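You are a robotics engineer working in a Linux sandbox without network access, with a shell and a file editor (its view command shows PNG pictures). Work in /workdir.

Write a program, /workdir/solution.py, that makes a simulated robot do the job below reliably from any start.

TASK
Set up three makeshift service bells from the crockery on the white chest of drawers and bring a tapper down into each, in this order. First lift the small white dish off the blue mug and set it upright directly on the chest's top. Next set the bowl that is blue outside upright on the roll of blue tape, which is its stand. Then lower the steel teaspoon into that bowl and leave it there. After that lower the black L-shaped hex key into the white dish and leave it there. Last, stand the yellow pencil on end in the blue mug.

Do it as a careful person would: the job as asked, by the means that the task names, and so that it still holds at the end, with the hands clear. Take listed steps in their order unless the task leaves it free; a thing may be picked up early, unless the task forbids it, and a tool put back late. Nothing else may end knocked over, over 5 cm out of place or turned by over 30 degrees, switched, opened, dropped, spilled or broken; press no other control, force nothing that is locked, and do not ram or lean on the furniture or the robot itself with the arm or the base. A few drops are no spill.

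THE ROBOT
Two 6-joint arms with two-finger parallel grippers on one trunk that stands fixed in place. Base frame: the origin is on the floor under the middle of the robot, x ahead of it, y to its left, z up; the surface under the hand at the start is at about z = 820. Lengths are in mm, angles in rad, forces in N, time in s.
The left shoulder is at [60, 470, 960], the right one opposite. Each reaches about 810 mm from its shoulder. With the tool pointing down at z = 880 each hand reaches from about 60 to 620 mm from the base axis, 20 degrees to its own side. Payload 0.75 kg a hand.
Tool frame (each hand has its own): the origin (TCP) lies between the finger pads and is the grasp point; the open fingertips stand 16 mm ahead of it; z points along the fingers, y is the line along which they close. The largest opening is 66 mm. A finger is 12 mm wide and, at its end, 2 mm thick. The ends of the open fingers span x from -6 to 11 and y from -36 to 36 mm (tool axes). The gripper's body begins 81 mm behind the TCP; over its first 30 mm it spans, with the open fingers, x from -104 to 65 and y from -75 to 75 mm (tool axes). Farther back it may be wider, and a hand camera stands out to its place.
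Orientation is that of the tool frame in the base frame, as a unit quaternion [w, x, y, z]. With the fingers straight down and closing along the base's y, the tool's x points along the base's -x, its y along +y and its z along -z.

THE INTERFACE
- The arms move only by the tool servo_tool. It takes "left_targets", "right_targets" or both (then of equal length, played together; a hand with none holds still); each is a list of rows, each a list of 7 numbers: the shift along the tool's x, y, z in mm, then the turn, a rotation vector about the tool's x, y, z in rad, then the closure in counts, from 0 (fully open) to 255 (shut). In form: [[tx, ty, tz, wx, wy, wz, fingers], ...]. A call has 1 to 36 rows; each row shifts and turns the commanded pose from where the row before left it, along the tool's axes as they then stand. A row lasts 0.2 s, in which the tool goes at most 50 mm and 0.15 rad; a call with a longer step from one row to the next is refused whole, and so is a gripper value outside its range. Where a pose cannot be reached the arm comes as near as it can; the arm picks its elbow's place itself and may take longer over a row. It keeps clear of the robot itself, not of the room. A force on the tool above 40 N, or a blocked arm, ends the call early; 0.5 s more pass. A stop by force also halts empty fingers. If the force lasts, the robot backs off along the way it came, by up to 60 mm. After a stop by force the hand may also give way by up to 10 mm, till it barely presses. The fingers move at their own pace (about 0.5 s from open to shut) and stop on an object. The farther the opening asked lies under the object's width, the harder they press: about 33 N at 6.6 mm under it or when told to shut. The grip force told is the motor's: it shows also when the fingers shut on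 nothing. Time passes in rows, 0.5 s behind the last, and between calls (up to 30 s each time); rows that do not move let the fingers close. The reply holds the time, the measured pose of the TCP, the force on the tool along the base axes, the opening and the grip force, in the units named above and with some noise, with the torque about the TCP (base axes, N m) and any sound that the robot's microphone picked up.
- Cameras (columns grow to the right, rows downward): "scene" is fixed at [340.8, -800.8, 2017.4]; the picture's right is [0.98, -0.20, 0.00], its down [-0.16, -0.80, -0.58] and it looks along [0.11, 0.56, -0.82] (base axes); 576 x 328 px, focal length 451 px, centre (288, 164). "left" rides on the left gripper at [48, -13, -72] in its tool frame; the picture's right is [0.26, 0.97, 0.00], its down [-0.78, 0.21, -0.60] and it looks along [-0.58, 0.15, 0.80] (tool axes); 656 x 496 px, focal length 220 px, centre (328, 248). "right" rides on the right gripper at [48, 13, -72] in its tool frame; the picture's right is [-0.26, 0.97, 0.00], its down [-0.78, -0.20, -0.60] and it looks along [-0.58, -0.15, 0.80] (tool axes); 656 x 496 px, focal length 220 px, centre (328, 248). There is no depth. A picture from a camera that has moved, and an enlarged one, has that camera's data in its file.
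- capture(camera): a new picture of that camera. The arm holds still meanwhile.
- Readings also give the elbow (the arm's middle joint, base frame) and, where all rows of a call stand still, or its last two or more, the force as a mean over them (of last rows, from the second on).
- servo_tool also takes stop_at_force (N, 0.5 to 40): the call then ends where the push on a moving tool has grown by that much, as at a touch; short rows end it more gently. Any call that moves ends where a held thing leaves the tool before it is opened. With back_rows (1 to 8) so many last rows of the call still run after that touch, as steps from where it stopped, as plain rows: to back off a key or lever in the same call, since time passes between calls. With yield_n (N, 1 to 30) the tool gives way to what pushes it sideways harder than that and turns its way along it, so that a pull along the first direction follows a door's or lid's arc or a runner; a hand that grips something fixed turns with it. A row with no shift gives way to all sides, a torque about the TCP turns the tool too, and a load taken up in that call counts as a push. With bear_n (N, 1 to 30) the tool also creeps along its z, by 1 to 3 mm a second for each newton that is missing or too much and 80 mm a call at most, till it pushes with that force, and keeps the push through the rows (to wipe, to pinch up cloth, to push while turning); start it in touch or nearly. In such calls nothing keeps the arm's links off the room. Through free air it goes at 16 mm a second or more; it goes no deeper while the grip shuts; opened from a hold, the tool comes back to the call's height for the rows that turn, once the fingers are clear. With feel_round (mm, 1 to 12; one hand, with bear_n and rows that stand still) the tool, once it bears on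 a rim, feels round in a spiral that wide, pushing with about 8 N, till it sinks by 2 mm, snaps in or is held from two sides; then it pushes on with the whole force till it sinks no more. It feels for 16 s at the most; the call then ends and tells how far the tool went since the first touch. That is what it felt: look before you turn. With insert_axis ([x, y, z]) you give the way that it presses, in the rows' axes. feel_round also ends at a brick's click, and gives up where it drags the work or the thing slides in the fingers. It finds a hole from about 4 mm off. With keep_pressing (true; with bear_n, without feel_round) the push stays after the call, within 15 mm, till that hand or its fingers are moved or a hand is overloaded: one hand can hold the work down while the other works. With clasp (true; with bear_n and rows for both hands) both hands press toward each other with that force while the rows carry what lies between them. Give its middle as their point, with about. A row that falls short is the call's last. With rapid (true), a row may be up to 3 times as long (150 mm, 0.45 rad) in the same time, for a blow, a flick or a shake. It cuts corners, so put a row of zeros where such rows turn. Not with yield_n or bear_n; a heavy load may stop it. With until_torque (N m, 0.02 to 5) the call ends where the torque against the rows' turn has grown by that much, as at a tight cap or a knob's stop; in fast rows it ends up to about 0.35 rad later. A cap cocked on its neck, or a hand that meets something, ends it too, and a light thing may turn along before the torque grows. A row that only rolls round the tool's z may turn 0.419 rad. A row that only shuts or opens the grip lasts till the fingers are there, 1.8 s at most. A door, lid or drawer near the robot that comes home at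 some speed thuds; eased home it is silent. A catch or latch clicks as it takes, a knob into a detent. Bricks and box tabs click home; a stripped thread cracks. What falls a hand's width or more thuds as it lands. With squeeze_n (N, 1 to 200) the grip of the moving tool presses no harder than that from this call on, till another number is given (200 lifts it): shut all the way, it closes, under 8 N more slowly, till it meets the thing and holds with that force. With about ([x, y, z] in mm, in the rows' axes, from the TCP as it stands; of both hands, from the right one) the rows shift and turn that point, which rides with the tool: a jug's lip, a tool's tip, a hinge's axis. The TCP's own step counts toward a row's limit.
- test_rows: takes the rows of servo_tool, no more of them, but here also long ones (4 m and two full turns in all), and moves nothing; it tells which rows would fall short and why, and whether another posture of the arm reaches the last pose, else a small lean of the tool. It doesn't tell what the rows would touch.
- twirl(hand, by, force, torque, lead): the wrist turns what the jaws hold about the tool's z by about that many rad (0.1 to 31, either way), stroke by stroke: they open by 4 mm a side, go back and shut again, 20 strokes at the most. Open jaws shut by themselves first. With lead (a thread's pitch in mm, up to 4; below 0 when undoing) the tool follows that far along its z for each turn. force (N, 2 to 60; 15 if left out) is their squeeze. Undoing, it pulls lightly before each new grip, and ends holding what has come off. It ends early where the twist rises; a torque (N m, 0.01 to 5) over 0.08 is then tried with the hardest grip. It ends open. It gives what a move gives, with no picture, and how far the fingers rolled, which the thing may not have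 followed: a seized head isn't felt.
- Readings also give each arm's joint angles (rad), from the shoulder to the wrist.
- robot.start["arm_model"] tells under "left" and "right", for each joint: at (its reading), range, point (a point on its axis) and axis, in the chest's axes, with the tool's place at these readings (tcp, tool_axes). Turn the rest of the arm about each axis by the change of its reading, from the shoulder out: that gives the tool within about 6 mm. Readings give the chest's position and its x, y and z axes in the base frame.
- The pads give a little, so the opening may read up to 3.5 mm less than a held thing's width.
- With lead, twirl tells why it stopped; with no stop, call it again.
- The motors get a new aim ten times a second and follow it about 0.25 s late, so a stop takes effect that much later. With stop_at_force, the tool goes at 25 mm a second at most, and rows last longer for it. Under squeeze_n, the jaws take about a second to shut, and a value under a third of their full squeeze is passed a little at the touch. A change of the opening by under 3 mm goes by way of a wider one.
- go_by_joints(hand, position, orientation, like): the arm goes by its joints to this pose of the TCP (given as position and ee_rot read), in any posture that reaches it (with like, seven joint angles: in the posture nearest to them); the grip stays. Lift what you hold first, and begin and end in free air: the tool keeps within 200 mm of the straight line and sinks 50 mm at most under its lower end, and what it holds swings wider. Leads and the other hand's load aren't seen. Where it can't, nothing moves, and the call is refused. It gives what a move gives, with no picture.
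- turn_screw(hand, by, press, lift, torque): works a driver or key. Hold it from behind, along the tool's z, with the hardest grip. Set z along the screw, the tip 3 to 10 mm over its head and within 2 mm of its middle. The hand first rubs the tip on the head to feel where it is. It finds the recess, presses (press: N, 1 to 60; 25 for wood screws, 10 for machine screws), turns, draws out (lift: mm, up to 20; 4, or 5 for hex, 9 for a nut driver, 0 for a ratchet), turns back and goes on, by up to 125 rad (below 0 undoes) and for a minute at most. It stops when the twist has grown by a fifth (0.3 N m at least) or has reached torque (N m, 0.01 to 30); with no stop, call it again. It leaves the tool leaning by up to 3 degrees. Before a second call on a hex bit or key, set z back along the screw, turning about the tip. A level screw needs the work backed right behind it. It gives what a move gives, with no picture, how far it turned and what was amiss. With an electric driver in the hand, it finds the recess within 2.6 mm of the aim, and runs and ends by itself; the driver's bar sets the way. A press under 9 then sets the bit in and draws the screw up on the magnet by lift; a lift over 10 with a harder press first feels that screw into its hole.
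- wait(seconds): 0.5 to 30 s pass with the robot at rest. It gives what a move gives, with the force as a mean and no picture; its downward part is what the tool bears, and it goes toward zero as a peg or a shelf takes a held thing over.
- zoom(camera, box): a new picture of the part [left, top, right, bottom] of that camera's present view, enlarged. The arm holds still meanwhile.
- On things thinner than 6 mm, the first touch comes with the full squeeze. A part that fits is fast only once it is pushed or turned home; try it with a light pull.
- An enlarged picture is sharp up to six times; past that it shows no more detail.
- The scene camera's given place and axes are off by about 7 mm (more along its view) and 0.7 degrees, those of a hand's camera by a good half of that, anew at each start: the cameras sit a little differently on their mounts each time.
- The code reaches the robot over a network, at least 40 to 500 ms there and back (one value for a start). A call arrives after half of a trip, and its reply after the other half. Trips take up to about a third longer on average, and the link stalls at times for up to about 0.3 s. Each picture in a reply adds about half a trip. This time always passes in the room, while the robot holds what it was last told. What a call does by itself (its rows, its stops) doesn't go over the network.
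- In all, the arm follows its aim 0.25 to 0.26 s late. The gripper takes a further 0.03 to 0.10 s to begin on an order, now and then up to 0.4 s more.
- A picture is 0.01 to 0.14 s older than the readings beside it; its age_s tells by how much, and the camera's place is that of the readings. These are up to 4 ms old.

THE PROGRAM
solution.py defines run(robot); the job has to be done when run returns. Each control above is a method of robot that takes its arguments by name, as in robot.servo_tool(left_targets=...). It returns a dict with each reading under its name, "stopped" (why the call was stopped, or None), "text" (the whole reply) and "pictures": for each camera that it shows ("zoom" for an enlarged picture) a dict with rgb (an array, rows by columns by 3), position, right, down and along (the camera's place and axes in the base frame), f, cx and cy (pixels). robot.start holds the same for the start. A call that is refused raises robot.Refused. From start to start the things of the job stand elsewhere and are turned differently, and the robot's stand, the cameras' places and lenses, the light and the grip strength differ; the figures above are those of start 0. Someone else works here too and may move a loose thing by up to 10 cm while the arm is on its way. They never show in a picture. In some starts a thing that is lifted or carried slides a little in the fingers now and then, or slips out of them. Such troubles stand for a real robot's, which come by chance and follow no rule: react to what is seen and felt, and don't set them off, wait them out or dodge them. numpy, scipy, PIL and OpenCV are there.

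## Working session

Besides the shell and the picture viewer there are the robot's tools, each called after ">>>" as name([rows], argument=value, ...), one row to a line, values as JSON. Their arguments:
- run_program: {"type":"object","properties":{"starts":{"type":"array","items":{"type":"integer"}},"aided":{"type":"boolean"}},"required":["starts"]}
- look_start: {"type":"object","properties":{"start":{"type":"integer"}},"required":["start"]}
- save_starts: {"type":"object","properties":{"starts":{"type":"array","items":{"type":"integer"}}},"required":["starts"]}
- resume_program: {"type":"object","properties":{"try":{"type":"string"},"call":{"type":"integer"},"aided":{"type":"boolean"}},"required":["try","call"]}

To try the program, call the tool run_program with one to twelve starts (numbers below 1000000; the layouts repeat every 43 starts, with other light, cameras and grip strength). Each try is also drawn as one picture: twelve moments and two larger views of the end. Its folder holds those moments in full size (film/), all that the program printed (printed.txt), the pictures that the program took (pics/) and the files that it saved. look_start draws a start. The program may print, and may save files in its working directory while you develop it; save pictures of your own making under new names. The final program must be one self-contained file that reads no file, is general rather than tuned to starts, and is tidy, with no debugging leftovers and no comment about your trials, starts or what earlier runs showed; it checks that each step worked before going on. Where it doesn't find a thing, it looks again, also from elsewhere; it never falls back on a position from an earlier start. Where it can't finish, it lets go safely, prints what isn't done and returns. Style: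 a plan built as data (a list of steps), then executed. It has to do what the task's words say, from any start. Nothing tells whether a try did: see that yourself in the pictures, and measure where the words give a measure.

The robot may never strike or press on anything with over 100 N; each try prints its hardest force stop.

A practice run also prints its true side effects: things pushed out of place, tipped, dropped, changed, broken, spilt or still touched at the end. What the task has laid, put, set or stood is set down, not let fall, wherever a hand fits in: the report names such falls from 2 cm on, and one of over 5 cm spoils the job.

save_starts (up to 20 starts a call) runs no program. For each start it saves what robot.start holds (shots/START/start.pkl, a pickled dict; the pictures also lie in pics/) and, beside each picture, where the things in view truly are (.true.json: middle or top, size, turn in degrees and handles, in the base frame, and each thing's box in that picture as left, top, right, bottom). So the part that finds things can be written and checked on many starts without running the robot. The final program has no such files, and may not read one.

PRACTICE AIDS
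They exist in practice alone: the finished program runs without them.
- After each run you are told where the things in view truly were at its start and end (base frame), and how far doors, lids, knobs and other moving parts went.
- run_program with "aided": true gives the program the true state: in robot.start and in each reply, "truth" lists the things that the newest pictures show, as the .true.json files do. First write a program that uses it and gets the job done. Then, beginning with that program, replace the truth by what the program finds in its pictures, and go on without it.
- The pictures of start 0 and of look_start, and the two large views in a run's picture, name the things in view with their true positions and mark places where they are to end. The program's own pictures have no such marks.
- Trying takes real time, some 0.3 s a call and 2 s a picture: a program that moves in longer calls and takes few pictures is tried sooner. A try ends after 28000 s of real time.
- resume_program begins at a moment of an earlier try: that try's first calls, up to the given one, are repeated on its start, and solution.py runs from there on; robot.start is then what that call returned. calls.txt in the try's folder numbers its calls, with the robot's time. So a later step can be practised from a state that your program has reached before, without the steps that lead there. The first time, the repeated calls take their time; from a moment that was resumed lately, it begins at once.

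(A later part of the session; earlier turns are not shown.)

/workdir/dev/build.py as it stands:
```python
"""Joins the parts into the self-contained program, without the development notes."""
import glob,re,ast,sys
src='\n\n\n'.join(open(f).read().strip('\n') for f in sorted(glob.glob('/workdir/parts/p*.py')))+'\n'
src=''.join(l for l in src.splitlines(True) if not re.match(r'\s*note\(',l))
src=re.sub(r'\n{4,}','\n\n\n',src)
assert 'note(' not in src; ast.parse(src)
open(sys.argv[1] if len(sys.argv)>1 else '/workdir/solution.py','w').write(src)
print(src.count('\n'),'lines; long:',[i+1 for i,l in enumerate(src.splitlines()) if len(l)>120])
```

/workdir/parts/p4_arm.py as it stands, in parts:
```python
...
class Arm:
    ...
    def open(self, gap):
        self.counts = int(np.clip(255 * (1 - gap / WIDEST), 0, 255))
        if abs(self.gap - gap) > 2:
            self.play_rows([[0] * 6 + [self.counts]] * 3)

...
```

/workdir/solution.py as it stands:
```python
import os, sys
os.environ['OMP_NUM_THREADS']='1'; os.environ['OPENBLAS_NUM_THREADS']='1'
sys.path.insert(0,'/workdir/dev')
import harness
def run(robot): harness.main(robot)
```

```bash
cd /workdir && cat parts/p6_plan.py
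```

```text
# ---------------------------------------------------------------- planning

def lying(shape, pose):
    """The frame in which the shape's grasps are given; a slim thing's has z up, whichever face is up."""
    return pose if isinstance(shape, Round) else shift(pose[:3, 3]) @ turn("z", np.arctan2(pose[1, 0], pose[0, 0]))


def grasps(shape):
    """Tool poses that grip the shape, and what speaks against each."""
    if isinstance(shape, Round):
        rows = [(heading, side, *grip) for heading, side, grip in product(range(0, 360, 15), (1, -1), shape.grips)]
        heading, side, radius, height, flare, tilt = np.array(rows).T
        skew = 0.3 * side * (shape.height - height) * np.tan(tilt * DEG) / shape.radius
        wall = turn("z", heading * DEG) @ shift(radius, 0, height) @ turn("z", skew) @ turn("y", flare * DEG)
        poses = wall @ turn("z", side * np.pi / 2) @ turn("y", np.pi + tilt * DEG)
        return poses @ shift(-FINGERTIP), (tilt / 45) ** 2 + (tilt / 42) ** 8
    along, side, tilt = np.array(list(product(shape.holds, (0, np.pi), shape.tilts))).T
    poses = shift(along, 0, 5 * abs(np.sin(tilt * DEG))) @ turn("z", side) @ turn("y", np.pi + tilt * DEG)
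    return poses @ shift(-FINGERTIP), (tilt / 45) ** 2


def crowding(gap):
    return np.where(gap > 3, ((30 - np.minimum(gap, 30)) / 20) ** 3, np.inf)


def hand_gap(table, arm, poses, opening, gripped=()):
    """The least gap that the arm leaves at each pose; the fingers may touch the top and what is gripped."""
    body = np.concatenate([place_balls(poses, arm.body), arm.links(poses)], -2)
    fingers = place_balls(poses, finger_balls(opening))
    return np.minimum(table.clearance(body, gripped[:1]) - 3, table.clearance(fingers, gripped, floor=not gripped) + 6)


def shaft_gap(table, arm, poses, opening, shape, heights=(0, 30, 70)):
    """The least gap that the arm leaves on its way straight down to each pose, where it grips the shape."""
    return np.min([hand_gap(table, arm, arm.raised(poses, height), opening, (shape,)) for height in heights], 0)


def slides(table, arm, shape, poses):
    """For each grasp, the pose to which the hand draws the shape along the top till it can lift it, and the cost."""
    excess = np.maximum(arm.leverage(poses) - shape.leverage, 0)
    if not excess.any():
        return poses, excess
    inward = -unit(arm.wrist(poses) * [1, 1, 0])
    ways = np.array([inward @ turn("z", angle)[:3, :3] / np.cos(angle) for angle in (0, 0.7, -0.7)])
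    ways *= excess[:, None] / 2
    ends = shift(ways) @ poses
    room = table.clearance(place_balls(shift(ways) @ table.things[shape], shape.balls), (shape,), floor=False)
    costs = crowding(np.minimum(room, hand_gap(table, arm, ends, shape.opening, (shape,))))
    costs = np.where(excess > 0, costs + np.linalg.norm(ways, axis=-1) / 40, 0)
    return ends[costs.argmin(0), np.arange(len(poses))], costs.min(0)


def pick_costs(table, arm, shape, poses):
    costs = arm.strain(poses)
    able = np.isfinite(costs)
    ends, sliding = slides(table, arm, shape, poses[able])
    costs[able] += crowding(shaft_gap(table, arm, poses[able], shape.opening, shape)) + sliding
    costs[able] += arm.strain(arm.raised(ends, 60), shape.leverage + 20) / 4
    return costs


def best_release(table, arm, shape, holds, hold_costs, goal, slack=0):
    """The cheapest pair of a hold (the shape's pose in the tool frame) and one of the goal's poses."""
    poses = goal.poses[:, None] @ inverse(holds)
    costs = hold_costs + goal.costs[:, None] + arm.strain(poses, shape.leverage, slack)
    costs += arm.strain(arm.raised(poses, goal.approach)) / 4 + ramp(np.pi - lean(poses), 45 * DEG, 95 * DEG)
    costs[poses[..., 2, 3] < goal.lowest] = np.inf
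    order, best = np.argsort(costs, axis=None), (np.inf, None, None)
    for batch in np.split(order, np.arange(100, len(order), 100)):
        batch = batch[costs.flat[batch] < best[0]]
        if not len(batch):
            break
        gaps = shaft_gap(table, arm, poses.reshape(-1, 4, 4)[batch], shape.opening, shape)
        totals = costs.flat[batch] + crowding(gaps)
        if totals.min() < best[0]:
            best = (totals.min(), *np.unravel_index(batch[totals.argmin()], costs.shape))
    return best


@dataclass
class Goal:
    poses: np.ndarray       # where the thing may be let go
    costs: np.ndarray
    approach: float = 30.0  # height from which it is lowered
    lowest: float = TOP     # of the TCP


@dataclass
class Move:
    cost: float
    arm: Arm = None
    grasp: np.ndarray = None    # the tool's pose
    end: np.ndarray = None      # the thing's pose
    spot: np.ndarray = None     # the place on the top, if it is set down there


HEADINGS = turn("z", np.arange(24) * 15 * DEG)


def on_top(table, shape, spot):
    """The poses in which the shape lies free on the top at the spot."""
    poses = (shift(spot) @ HEADINGS[:, None] @ shape.faces).reshape(-1, 4, 4)
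    balls = place_balls(poses, shape.balls)
    room = table.clearance(balls, (shape,), floor=False)
    margin = table.margin(balls[..., :3]).min(1)
    return Goal(poses, crowding(room - 4) + crowding(margin + 5) / 2)


def pitched(rows):
    """Poses of a thing in the frame of its support, good at any heading, from rows of (pitch in degrees, x, y, z)."""
    pitch, x, y, z = np.array(list(rows), float).T
    return shift(x, y, z) @ turn("y", pitch * DEG)


def into(table, step):
    """The poses in which a step's thing rests on or in its support."""
    seats = (pitched(step.seats) @ step.thing.faces[:, None]).reshape(-1, 4, 4)
    poses = (shift(table.things[step.support][:3, 3]) @ HEADINGS[:, None] @ seats).reshape(-1, 4, 4)
    return Goal(poses, np.resize(list(step.seats.values()), len(poses)), step.approach,
                table.things[step.support][2, 3] + step.lowest)


def picks(table, arm, shape):
    """The grasps that the arm can make, as tool poses, and their costs."""
    poses, costs = grasps(shape)
    poses = lying(shape, table.things[shape]) @ poses
    costs = costs + pick_costs(table, arm, shape, poses)
    for failed in table.failed:
        costs += 0.8 * (apart(poses, failed) < 30) * (abs(poses - failed)[:, :3, :3].max((1, 2)) < 0.35)
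    return poses[np.isfinite(costs)], costs[np.isfinite(costs)]


def direct_move(table, arms, shape, goal, options=None):
    """The cheapest move that takes the shape to the goal with one grasp."""
    best = Move(np.inf)
    for arm in arms:
        poses, costs = options[arm] if options else picks(table, arm, shape)
        if len(poses) and costs.min() < best.cost:
            holds = inverse(poses) @ table.things[shape]
            cost, end, grasp = best_release(table, arm, shape, holds, costs, goal)
            if cost < best.cost:
                best = Move(cost, arm, poses[grasp], goal.poses[end])
    return best


def free_spots(table, shape, arms, needs):
    """Places on the top with room for the shape, roomy ones first and those in reach of the arms, as each is needed."""
    radius = shape.radius if isinstance(shape, Round) else 20
    spots = level_grid(table.top[:3, 3], HALF_TOP, 10) + TOP * UP
    spots = spots[table.margin(spots) > radius + 3]
    columns = spots[:, None] + np.array([3, 20, 45, 65])[:, None] * UP
    room = np.min([other.distance(place(inverse(pose), columns)).min(1) - radius
                   for other, pose in table.things.items() if other is not shape], 0)
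    costs = crowding(room - 4) + ramp(-room, -70, -30) / 2 + ramp(-table.margin(spots), -shape.radius - 25, -radius)
    for arm, need in zip(arms, needs):
        costs += 4 * need * np.maximum((apart(shift(spots), shift(arm.shoulder)) - 540) / 260, 0) ** 2
    while np.isfinite(costs.min()):
        spot = spots[costs.argmin()]
        costs[abs(spots - spot).max(1) < 35] = np.inf
        yield spot


def moves_to_top(table, arms, shape, sharing):
    """Moves that set the shape on the top. With `sharing` at 1, both arms should reach it there alike."""
    options = {arm: picks(table, arm, shape) for arm in arms}
    least = [options[arm][1].min(initial=np.inf) for arm in arms]
    if np.isfinite(min(least)):
        needs = [1 if cost == min(least) else sharing for cost in least]
        for spot in islice(free_spots(table, shape, arms, needs), 30):
            move = direct_move(table, arms, shape, on_top(table, shape, spot), options)
            if move.arm:
                move.spot = spot
                yield move


RELAY = 1.5     # the cost of setting a thing down in between


def next_move(table, arms, step):
    """The move that does the step, or the first of two where the thing has to change hands or be gripped anew."""
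    goal = into(table, step)
    best = direct_move(table, arms, step.thing, goal)
    if best.cost > RELAY:
        for count, first in enumerate(moves_to_top(table, arms, step.thing, 1)):
            if first.cost + RELAY < best.cost:
                first.cost += RELAY + direct_move(table.changed(step.thing, first.end), arms, step.thing, goal).cost
                best = min(best, first, key=lambda move: move.cost)
            if best.cost < RELAY + count / 2:
                break
    return best


def with_later_steps(table, arms, move, step, later):
    """The cost of a move and of the later steps as they would follow it."""
    table, cost = table.changed(step.thing, move.end), move.cost
    for step in later:
        if step.thing in table.things and step.support in table.things:
            cost += min(next_move(table, arms, step).cost, 30)
            table = table.changed(step.thing, into(table, step).poses[0])
    return cost


def choose_move(table, arms, step, later):
    if step.support is not CHEST:
        return next_move(table, arms, step)
    moves = islice(moves_to_top(table, arms, step.thing, 0.25), 10)
    return min(moves, key=lambda move: with_later_steps(table, arms, move, step, later), default=Move(np.inf))


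def best_sweep(table, arms, shape):
    """A stroke of the shut fingers that pushes a hemmed-in slim thing into the open: the arm and its two poses."""
    frame, best = lying(shape, table.things[shape]), (np.inf, None, None, None)
    along, tilt, roll, spin = np.array(list(product((-0.75, -0.4, 0, 0.35), (-25, 0, 25), (0, 20, 35), range(4)))).T
    for arm, side in product(arms, (1, -1)):
        stroke = shift(60 * side * frame[:3, 1])
        firsts = frame @ shift(along * shape.radius, -13 * side, 0) @ turn("x", -side * roll * DEG)
        firsts = firsts @ turn("y", np.pi + tilt * DEG) @ turn("z", spin * np.pi / 2) @ shift(-FINGERTIP)
        way = np.array([firsts @ shift(0, 0, -back) for back in (0, 30, 60, 100)] + [stroke @ firsts])
        balls = place_balls(stroke @ table.things[shape], shape.balls)
        room = min(table.clearance(balls, (shape,), floor=False), table.margin(balls[:, :3]).min() - 20)
        costs = arm.strain(way).max(0) + crowding(hand_gap(table, arm, way, 0, (shape,)).min(0)) + crowding(room)
        costs += along ** 2
        if costs.min() < best[0]:
            best = costs.min(), arm, way[0, costs.argmin()], way[-1, costs.argmin()]
    return best[1:]


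def path_gap(table, arm, poses):
    """The least gap that the arm and its load leave on the way through the poses."""
    angles = arm.solve(np.array(poses))
    way = arm.chain(np.vstack([np.linspace(a, b, int(abs(b - a).max() / 0.04) + 2)
                               for a, b in zip(angles, angles[1:])]))[-1]
    if arm.load is None:
        return hand_gap(table, arm, way, arm.gap).min()
    shape, hold = arm.load
    return min(hand_gap(table, arm, way, arm.gap, (shape,)).min(),
               table.clearance(place_balls(way @ hold, shape.balls), (shape,)).min())


def aside(table, arm, eye, point):
    """A pose near the arm's own in which arm and load leave open the line of sight from the eye to the point."""
    shape, hold = arm.load
    poses = shift(np.vstack([around(radius, 25, 12) for radius in (90, 160)])) @ arm.pose
    balls = np.concatenate([place_balls(poses, arm.body), arm.links(poses), place_balls(poses @ hold, shape.balls)], -2)
    gaps = (to_polyline(balls[..., :3], np.array([eye, point])) - balls[..., 3]).min(-1)
    costs = arm.strain(poses, shape.leverage) + 3 * abs(arm.solve(poses) - arm.angles).max(-1)
    costs += crowding(np.array([path_gap(table, arm, [pose, pose]) for pose in poses])) - np.minimum(gaps, 70) / 10
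    return poses[costs.argmin()] if np.isfinite(costs.min()) else arm.pose


def route(table, arm, end):
    """Poses that lead to the end over the things, and no higher than that takes."""
    start = arm.pose
    ends_gap = min(path_gap(table, arm, [pose, pose]) for pose in (start, end))
    routes = []
    for height in np.arange(min(start[2, 3], end[2, 3]), TOP + 400, 20):
        poses = [arm.raised(pose, height - pose[2, 3]) for pose in (start, end) if height > pose[2, 3]] + [end]
        routes.append((min(path_gap(table, arm, [start] + poses), 28, ends_gap - 3), -height, poses))
        if routes[-1][0] == min(28, ends_gap - 3):
            break
    return max(routes, key=lambda entry: entry[:2])[2]
```

```bash
cd /workdir && cat parts/p8_survey.py
```

```text
# ---------------------------------------------------------------- surveying

RESTS = {   # what else than the top a thing may rest on, and in which poses (see `pitched`)
    DISH: (MUG, [(0, 0, 0, 94), (-10, 12, 0, 94.5), (-20, 20, 0, 96)]),
    BOWL: (TAPE, [(0, 0, 0, 17), (8, -5, 0, 20), (15, -9, 0, 22), (22, -13, 0, 25)]),
    SPOON: (BOWL, [(34, -30, 0, 42), (28, -22, 0, 42), (40, -34, 0, 48)]),
    KEY: (DISH, [(15, -17, -15, 16), (165, -17, 15, 21)]),
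    PENCIL: (MUG, [(56, -21, 0, 76), (72, -17, 0, 88), (90, -4, 0, 93), (236, -15, 0, 80), (252, -10, 0, 90),
                   (270, 4, 0, 93)]),
}
ROUND_THINGS, SLIM_THINGS = (MUG, DISH, BOWL, TAPE, BOTTLE), (PENCIL, KEY, SPOON)
LYING = spread(7, 7, 0.5, 0.003, 0.003, 0.06)       # doubt about a thing that rests level
LEANING = spread(7, 7, 4, 0.1, 0.1, 0.1)            # and about one that may not
SURE, LIKELY = 0.7, 0.45                            # qualities of a sighting


class SceneCamera:
    """The fixed camera. Its pose is set right by the chest's top, which is level and of known size."""

    def __init__(self, robot):
        self.robot, self.top = robot, None

    def view(self):
        """A view of the whole top, pieced together from enlarged pictures."""
        wide = self.robot.capture(camera="scene")["pictures"]["scene"]
        first = self.top is None
        if first:
            self.find_top(wide)
        tiles = [self.robot.zoom(camera="scene", box=box)["pictures"]["zoom"]
                 for box in self.boxes(View(wide, self.pose, self.top))]
        view = View(joined(wide, tiles), self.pose, self.top)
        if first:
            self.level(view)
        return view

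    def find_top(self, picture):
        """Searches for the top all over the room, and then along its own length, which its edges tell least."""
        self.pose, self.top = camera_pose(picture), shift(550, 100, TOP)
        view, doubt = View(picture, self.pose, self.top), self.doubt()
        seen = search(view, CHEST, [shift(0, 0, TOP)], level_grid((550, 100), (200, 450), 5), doubt, count=40)
        if seen.quality < LIKELY / 2:
            self.top = None
            raise Setback("the chest does not show")
        offsets = np.outer(np.arange(-500, 501, 3), seen.pose[:3, 1])
        self.top = best_of([seen, search(view, CHEST, [seen.pose], offsets, doubt, count=10)]).pose

    def doubt(self):
        """What the camera's error makes of the top's pose."""
        about = lever(self.top[:3, 3] - self.pose[:3, 3])
        return about @ spread(6, 6, 8, 0.008, 0.008, 0.008) @ about.T + spread(20, 20, 0.1, 1e-4, 1e-4, 1e-4)

    def level(self, view):
        seen = best_fit(view, CHEST, self.top, self.doubt(), 12).pose
        pose = shift(view.eye) @ inverse(shift(-seen[:3, 3]) @ seen) @ shift(-view.eye) @ view.pose
        top = pose @ inverse(view.pose) @ seen
        way = UP + 0.5 * pose[2, 2] * pose[:3, 2]
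        lift = shift(way * (TOP - top[2, 3]) / way[2])
        self.top, self.pose = lift @ top, lift @ pose
        view.pose = self.pose

    def boxes(self, view):
        """Parts of the view that show the top and what stands on it at 1.25 mm a pixel."""
        spots = place(self.top, level_grid((-10, 0), HALF_TOP + (15, 0), 30))
        pixels = view.project(np.vstack([spots, spots[spots[:, 0] > self.top[0, 3] - 120] + 110 * UP]))
        whole = np.array(view.open.shape[::-1])
        u, v = pixels[sample(view.open, pixels) > 0].T
        width, height = size = whole * 1.25 * view.f / np.linalg.norm(self.top[:3, 3] - view.eye)
        boxes = []
        for top in np.linspace(v.min(), v.max() - height, int(np.ptp(v) / height + 0.95)):
            row = u[(v >= top) & (v <= top + height)]
            count = int(np.ptp(row) / width + 0.9)
            lefts = np.linspace(row.min(), row.max() - width, count)
            for left in lefts if count > 1 else [(row.min() + row.max() - width) / 2]:
                corner = np.clip((left, top), 0, whole - size)
                boxes.append([int(number) for number in (*corner, *corner + size)])
        return boxes


def doubt_about(pose):
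    return LYING if min(lean(pose), np.pi - lean(pose)) < 3 * DEG else LEANING


def sightings_near(view, table, shape, pose, within, reach, count):
    """Sightings of the shape within some millimetres of the pose."""
    mask = table.mask(view, shape, pose)
    turns = [0] if isinstance(shape, Round) else np.arange(-9, 10, 3) * DEG
    poses = likely_poses(view, shape, pose @ turn("z", turns), level_grid((0, 0), (within, within), 2), mask, count)
    return [fit(view, shape, near, doubt_about(pose), reach, mask) for near in [pose] + poses]


def seen_near(view, table, shape, pose, within=6):
    return best_of(sightings_near(view, table, shape, pose, within, 4, 1))


def seen_close(view, table, shape, pose):
    """The best sighting near the pose in a close view, where shadows make colours tell less than outlines."""
    sightings = [seen for reach in (4, 14) for seen in sightings_near(view, table, shape, pose, 12, reach, 2)]
    return best_of(replace(seen, colour=2.5 * seen.colour) for seen in sightings)


def seen_on_top(view, table, shape):
    """The best sighting of the shape anywhere that the mapped things leave open."""
    mask = table.bare(view, shape)
    if shape is SPOON:
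        for other in set(table.things) & {KEY, PENCIL}:
            view.cover(place(table.things[other], other.hull), 2, mask)
    offsets = level_grid(table.top[:3, 3], HALF_TOP, 3 if isinstance(shape, Round) else 2.5)
    seen = search(view, shape, shift(0, 0, TOP) @ shape.lies, offsets, LYING, mask)
    if shape in (DISH, BOWL) and seen.quality < SURE:
        tilts = shift(0, 0, TOP) @ HEADINGS[::2, None] @ pitched([(12, 0, 0, 7), (24, 0, 0, 14)])
        askew = search(view, shape, tilts.reshape(-1, 4, 4), level_grid(table.top[:3, 3], HALF_TOP, 6), LEANING, mask)
        seen = askew if askew.quality > max(seen.quality + 0.2, SURE) else seen
    seen.support *= min(1.0, seen.share / shape.least_share)
    return seen


def seen_stacked(view, table, shape):
    """The best sighting of the shape on or in the thing that it may rest on, or of the mug under the dish."""
    if shape is MUG:
        dish = search(view, DISH, [shift(0, 0, TOP + 94)], level_grid(table.top[:3, 3], HALF_TOP, 3), LYING)
        if dish.quality > LIKELY:
            mug = seen_near(view, table.changed(DISH, dish.pose), MUG, shift(0, 0, -94) @ dish.pose, 8)
            mug.share += dish.share * dish.quality
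            return mug
    if shape not in RESTS or RESTS[shape][0] not in table.things:
        return Sighting(None)
    support, rests = RESTS[shape]
    bases = shift(table.things[support][:3, 3]) @ turn("z", np.arange(72) * 5 * DEG)[:, None] @ pitched(rests)
    level = Sighting(None)
    if isinstance(shape, Round):
        level, bases = seen_near(view, table, shape, bases[0, 0], 28 if shape is DISH else 8), bases[::3]
        if level.quality > SURE:
            return level
    mask = table.mask(view, shape, bases[0, 0])
    poses = likely_poses(view, shape, bases.reshape(-1, 4, 4), level_grid((0, 0), (9, 9), 3), mask, 4)
    askew = best_of(fit(view, shape, near, LEANING, 6, mask) for near in poses)
    return askew if askew.quality > level.quality + 0.18 else level


def seen_anywhere(view, table, shape, before):
    """Searches the likelier kind of place first; the other has to look clearly better to win."""
    searches = [seen_stacked, seen_on_top]
    if isinstance(shape, Slim) and (before.pose is None or before.pose[2, 3] < TOP + 10):
        searches.reverse()
    first = best_of([searches[0](view, table, shape), before])
    enough = LIKELY + 0.1 if searches[0] is seen_on_top else SURE
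    second = searches[1](view, table, shape) if first.quality < enough else first
    return second if second.quality > max(first.quality + 0.15, LIKELY) else first


def seen_again(view, table, shape):
    """The shape in a close view: near its place on the map, unless it shows better somewhere around."""
    pose = table.things[shape]
    seen = seen_close(view, table, shape, pose)
    if seen.quality < 0.85:
        other = seen_anywhere(view, table, shape, Sighting(None))
        if other.quality > LIKELY and apart(other.pose, pose) < 140:
            other = seen_close(view, table, shape, other.pose)
            return other if other.quality > seen.quality + 0.05 else seen
    return seen


def with_handle(view, table):
    """The mug's pose, turned so that its handle lies where blue shows, or else where it would be hidden."""
    pose = table.things[MUG]
    mask = table.mask(view, MUG, pose) * (1 - view.within(place(pose, MUG.hull)))
    handles = place(pose @ HEADINGS, along_polyline(MUG.handle[1:-1], 6))
    pixels = view.project(handles)
    seen = sample(mask, pixels)
    scores = ((sample(view.colour("blue"), pixels) * seen).sum(1) + 1.5) / (seen.sum(1) + 3)
    scores += (np.roll(scores, 1) + np.roll(scores, -1)) / 2 + np.linalg.norm(handles[:, 0] - view.eye, axis=1) / 2000
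    return pose @ HEADINGS[scores.argmax()]


def update_map(view, table, shapes):
    """Moves the shapes on the map to where the view shows them, and returns those that it doesn't show."""
    seen = {shape: seen_near(view, table, shape, table.things[shape]) if shape in table.things else Sighting(None)
            for shape in shapes}
    unsure = {shape: table.things.pop(shape, None) for shape in shapes
              if seen[shape].quality < (LIKELY if shape is BOTTLE else SURE)}
    for shape in shapes:
        if shape in unsure:
            seen[shape] = seen_anywhere(view, table, shape, seen[shape])
        pose = seen[shape].pose if seen[shape].quality >= LIKELY else unsure[shape]
        if pose is not None:
            table.things[shape] = pose
    for shape in shapes:
        if shape in (DISH, BOWL) and table.overlap(shape, RESTS[shape][0]):
            stacked = seen_stacked(view, table, shape)
            table.things[shape] = stacked.pose if stacked.quality > LIKELY else table.things[shape]
        elif shape is MUG and MUG in table.things:
            table.things[MUG] = with_handle(view, table)
    note("map", seen, unsure)
    return [shape for shape in shapes if seen[shape].quality < LIKELY]
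```

```bash
cd /workdir && cat parts/p9_job.py
```

```text
# ---------------------------------------------------------------- doing it

HELD = spread(4, 1.5, 4, 0.06, 0.1, 0.06)   # doubt about a held thing, in the tool's axes
ATTEMPTS = 8                                # for each step


class Job:
    """Carries out PLAN with both arms."""

    def __init__(self, robot):
        self.arms = [Arm(robot, hand) for hand in ("left", "right")]
        self.camera = SceneCamera(robot)
        self.table = None
        self.unseen = []    # things that the last survey didn't find

    def go(self, arm, pose):
        """Takes the hand to the pose by a route over the things."""
        for _ in range(3):
            arm.travel(route(self.table, arm, pose) if self.table else [pose])
            if apart(arm.pose, pose) < 25:
                return
        raise Setback(f"the {arm.hand} arm doesn't get to where it is sent")

    def park(self):
        for arm in self.arms:
            if apart(arm.pose, arm.home) > 60:
                self.go(arm, arm.home)

    # Looking

    def look(self, arm):
        """A view from the hand. It sets the arm's pose right, and that of crockery in the fingers."""
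        view = arm.view(self.table.top)
        if arm.load and isinstance(arm.load[0], Round):
            shape = arm.load[0]
            about = lever(arm.held[:3, 3] - arm.pose[:3, 3]) @ np.kron(np.eye(2), arm.pose[:3, :3])
            seen = best_fit(view, shape, arm.held, about @ HELD @ about.T, 24)
            note("load", shape.name, "%.2f %.2f" % (seen.support, seen.share), difference(inverse(arm.pose) @ seen.pose, arm.load[1]) * [1, 1, 1, 57, 57, 57], "gap", arm.gap)
            if seen.support > 0.6:
                arm.load = shape, inverse(arm.pose) @ seen.pose
        if arm.load:
            view.cover(place(arm.held, arm.load[0].hull), 12)
        arm.locate(view, self.table.landmarks(view))
        return view

    def wake(self, arm):
        """A hand's first look is taken from high above the things, as its pose is still in doubt."""
        if not arm.calibrated:
            arm.open(WIDEST)
            self.go(arm, shift(365, 140 * arm.side, 1135) @ turn("z", -0.8 * arm.side) @ turn("y", np.pi - 0.25))
            self.look(arm)

    def lookouts(self, places):
        """Views from the hands: of these places first, then of the whole top."""
        for target in places + list(place(self.table.top, [(-30, y, 0) for y in (320, 110, -110, -320)])):
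            arm = min(self.arms, key=lambda arm: np.linalg.norm(target - arm.shoulder))
            x, y, _ = target - arm.shoulder
            height = 40 if BOTTLE in self.table.things else 150
            pose = shift(arm.shoulder) @ turn("z", np.arctan2(y, x)) @ shift(min(np.hypot(x, y) - 150, 450), 0, height)
            pose = pose @ turn("y", np.pi - 0.2)
            if hand_gap(self.table, arm, pose[None], WIDEST)[0] < 20:
                pose = arm.raised(pose, 70)
            self.wake(arm)
            arm.open(WIDEST)
            self.go(arm, pose)
            note("LOOKOUT", target)
            yield self.look(arm)
            self.park()

    def survey(self):
        """Maps the things with the scene camera, and looks from the hands for those that it doesn't show."""
        self.park()
        scene = self.camera.view()
        self.table = self.table or Table(self.camera.top)
        self.unseen = []
        for shapes in (ROUND_THINGS, SLIM_THINGS):
            missing = [shape for shape in update_map(scene, self.table, shapes)
                       if shape is not BOTTLE or BOTTLE not in self.table.things]
            places = [self.table.things[shape][:3, 3] for shape in missing if shape in self.table.things]
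            for view in self.lookouts(places) if missing else ():
                missing = update_map(view, self.table, missing)
                if not missing:
                    break
            self.unseen += missing
        self.park()
        note("TRUTH", self.table)

    def find_support(self, arm, support):
        """Maps the support anew, by the hand's view or else the scene camera's. Tells whether either shows it."""
        pose = self.table.things[support]
        seen = seen_near(self.look(arm), self.table, support, pose, 12)
        note("find", support.name, seen, pose)
        if seen.quality < SURE or seen.share < 0.4:
            view = self.camera.view()
            view.cover(place(arm.held, arm.load[0].hull), 6)
            seen = seen_near(view, self.table, support, pose)
            note("find", support.name, seen, pose)
            if LIKELY < seen.quality <= SURE:
                return True
            if seen.quality <= LIKELY:
                seen = seen_on_top(view, self.table, support)
        if seen.quality > SURE:
            self.table.things[support] = unspun(seen.pose, pose)
        return seen.quality > SURE

    # Handling

    def follow(self, arm, shape):
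        """Maps the shape anew from the hand, and returns the small move that it seems to have made."""
        things = self.table.things
        expected, seen = things[shape], seen_again(self.look(arm), self.table, shape)
        note("find", shape.name, seen, things[shape])
        if seen.quality <= LIKELY:
            raise Setback(f"the {shape.name} doesn't show where it was")
        things[shape] = unspun(seen.pose, expected) if isinstance(shape, Round) else seen.pose
        if np.linalg.norm(difference(things[shape], expected) * [1, 1, 1, 60, 60, 60]) > 25:
            raise Setback(f"the {shape.name} is not where it was")
        return lying(shape, things[shape]) @ inverse(lying(shape, expected))

    def pick(self, arm, shape, grasp):
        """Closes in on the shape with two looks, grips it, lifts it and checks that it has come along."""
        things, crockery = self.table.things, isinstance(shape, Round)
        self.wake(arm)
        roomy = shaft_gap(self.table, arm, grasp[None], WIDEST, shape, (42, 75))[0] > 15
        arm.open(WIDEST if roomy else shape.opening)
        self.go(arm, arm.raised(grasp, 75))
        grasp = self.follow(arm, shape) @ grasp
        arm.settle(arm.raised(grasp, 42), 3.0, 3)
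        grasp = self.follow(arm, shape) @ grasp
        arm.open(shape.opening)
        arm.settle(arm.raised(grasp, 25 if crockery else 14), 3.0, 3)
        if not arm.descend(grasp, 0 if crockery else 9):
            raise Setback(f"the fingers have met something over the {shape.name}")
        if not crockery:
            arm.touch_down(grasp, 14)
        arm.shut()
        note("shut", arm.gap, difference(arm.pose, grasp) * [1, 1, 1, 57, 57, 57])
        if not shape.thickness[0] < arm.gap < shape.thickness[1]:
            raise Setback(f"the fingers have no sound grip on the {shape.name}")
        (nearer,), _ = slides(self.table, arm, shape, grasp[None])
        note("slide", (nearer - grasp)[:3, 3], arm.leverage(grasp))
        arm.load = shape, inverse(grasp) @ things.pop(shape)
        if apart(nearer, grasp) > 5:
            arm.slide(shift(6 * UP) @ nearer)
        arm.travel([arm.raised(nearer, 50)])
        arm.settle(arm.raised(nearer, 45), 12.0, 2)
        self.look(arm)
        if arm.gap < shape.thickness[0]:
            raise Setback(f"the {shape.name} has slid in the fingers")

    def hover(self, arm, goal):
        """Brings the load over the best of the goal's poses, and returns that one."""
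        shape, hold = arm.load
        turning = Rotation.from_matrix(goal.poses[:, :3, :3] @ arm.held[:3, :3].T).magnitude()
        goal = replace(goal, costs=goal.costs + 0.2 * turning)
        cost, end, _ = best_release(self.table, arm, shape, hold[None], 0, goal, slack=8)
        if not np.isfinite(cost):
            raise Setback(f"the {shape.name} can't be set down as it is held")
        self.go(arm, arm.raised(goal.poses[end] @ inverse(hold), goal.approach + 15))
        return goal.poses[end]

    def lower(self, arm, end, approach):
        """Lowers the load till it is borne, lets go and takes the hand away."""
        shape = arm.load[0]
        for _ in range(2):
            arm.settle(arm.raised(end @ inverse(arm.load[1]), approach), 3.0, 4)
            self.look(arm)
        release = end @ inverse(arm.load[1])
        if not arm.descend(release, 13):
            arm.travel([arm.raised(release, approach)])
            raise Setback(f"the {shape.name} has met something on its way down")
        arm.touch_down(release, 3 if shape in (KEY, SPOON) else 20)
        note("release", difference(arm.pose, release) * [1, 1, 1, 57, 57, 57])
        self.table.things[shape], arm.load = end, None
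        arm.open(shape.opening)
        if shape is PENCIL:
            arm.travel([arm.pose @ shift(0, 0, -45)])

    def put_on_top(self, arm, spot):
        goal = on_top(self.table, arm.load[0], spot)
        self.lower(arm, self.hover(arm, goal), goal.approach)

    def put_into(self, arm, step):
        """Puts the load on or into its support; if the arm hides that, it first steps aside for a look."""
        things, support, stepped_aside = self.table.things, step.support, False
        for _ in range(4):
            expected = things[support]
            end = self.hover(arm, into(self.table, step))
            if not self.find_support(arm, support) and not stepped_aside:
                self.go(arm, aside(self.table, arm, self.camera.pose[:3, 3], expected[:3, 3] + support.height * UP / 2))
                stepped_aside = True
                note("ASIDE")
                if not self.find_support(arm, support):
                    raise Setback(f"the {support.name} is not where it was")
            elif apart(things[support], expected) < 15 and lean(end @ inverse(arm.held)) < 8 * DEG:
                return self.lower(arm, shift(things[support][:3, 3] - expected[:3, 3]) @ end, step.approach)
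        raise Setback(f"the {step.thing.name} doesn't come into line with the {support.name}")

    def sweep(self, shape):
        """Pushes a slim thing that no grasp reaches into the open. Tells whether there was a way to."""
        arm, first, last = best_sweep(self.table, self.arms, shape)
        if arm is None:
            return False
        note("SWEEP", arm.hand, first[:3, 3], last[:3, 3], "tilt %.0f" % (180 - lean(first) / DEG))
        self.wake(arm)
        arm.open(shape.opening)
        self.go(arm, first @ shift(0, 0, -100))
        stroke = (last - first)[:3, 3]
        first = self.follow(arm, shape) @ first
        arm.shut()
        for back in (60, 30, 12):
            arm.settle(first @ shift(0, 0, -back), 3.0, 3)
        arm.touch_down(first, 12)
        arm.slide(shift(stroke + UP) @ arm.pose)
        arm.travel([arm.pose @ shift(0, 0, -70)])
        return True

    def let_go(self, arm, origin):
        """Sets down what the hand still holds, best where it came from, and takes the hand clear."""
        if arm.load:
            for spot in [origin, *islice(free_spots(self.table, arm.load[0], [arm], [1]), 8)]:
                with suppress(Setback):
                    if arm.load:
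                        self.put_on_top(arm, spot)
        if arm.load:
            arm.touch_down(arm.pose, arm.held[2, 3] - TOP + 20)
            arm.load = None
        if arm.gap < 25:
            arm.open(30)
        arm.travel([arm.raised(arm.pose, 60)])

    def attempt(self, step):
        """One move toward the step's end. Tells whether there was any to make."""
        if not {step.thing, step.support} - {CHEST} <= set(self.table.things):
            return False
        move = choose_move(self.table, self.arms, step, PLAN[PLAN.index(step) + 1:])
        if isinstance(step.thing, Slim) and (move.arm is None or self.table.hemmed(step.thing)):
            if self.sweep(step.thing):
                return True
        if move.arm is None:
            return False
        note("MOVE", step.thing.name, move.arm.hand, "%.1f" % move.cost, move.spot, "tilt %.0f" % (180 - lean(move.grasp) / DEG))
        origin = self.table.things[step.thing]
        try:
            self.pick(move.arm, step.thing, move.grasp)
            if move.spot is None:
                self.put_into(move.arm, step)
            else:
                self.put_on_top(move.arm, move.spot)
        except Setback as setback:
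            note("SETBACK", setback)
            print(f"Setback: {setback}.")
            self.table.failed.append(move.grasp)
        finally:
            self.table.things.setdefault(step.thing, origin)
            self.let_go(move.arm, np.r_[origin[:2, 3], TOP])
        return True

    def left_to_do(self):
        return [step for step in PLAN if not (self.table and self.table.rests_on(step.thing, step.support))]

    def run(self):
        """Surveys and makes one move at a time, always for the first step that the survey doesn't show done."""
        spent = Counter()
        while spent[None] < ATTEMPTS:
            try:
                self.survey()
                steps = self.left_to_do()
                if not steps or spent[steps[0].words] >= ATTEMPTS:
                    break
                spent[steps[0].words] += 1 if self.attempt(steps[0]) else ATTEMPTS / 2
            except Exception as trouble:
                note("SETBACK", trouble, "" if isinstance(trouble, Setback) else __import__("traceback").format_exc())
                print(f"Setback: {trouble}.")
                spent[None] += 1
        with suppress(Setback):
            self.park()
        return self.left_to_do()


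def run(robot):
    job = Job(robot)
    steps = job.run()
    for step in PLAN:
        if step in steps:
            print(f"Not done: {step.words}.")
        elif step.thing in job.unseen:
            print(f"Done, but no view confirms it: {step.words}.")
    if not steps:
        print("The three bells are set up, each with its tapper.")
```

```bash
cd /workdir && python dev/build.py && cp solution.py bak/solution_fallback4.py && cp -r parts bak/parts_f && python -c "import ast;ast.parse(open('solution.py').read())" && grep -n "open(\|pickle\|truth" solution.py | head -20
```

```text
1854 lines; long: []
970:    def open(self, gap):
1626:            arm.open(WIDEST)
1641:            arm.open(WIDEST)
1697:        arm.open(WIDEST if roomy else shape.opening)
1702:        arm.open(shape.opening)
1744:        arm.open(shape.opening)
1773:        arm.open(shape.opening)
1796:            arm.open(30)
```

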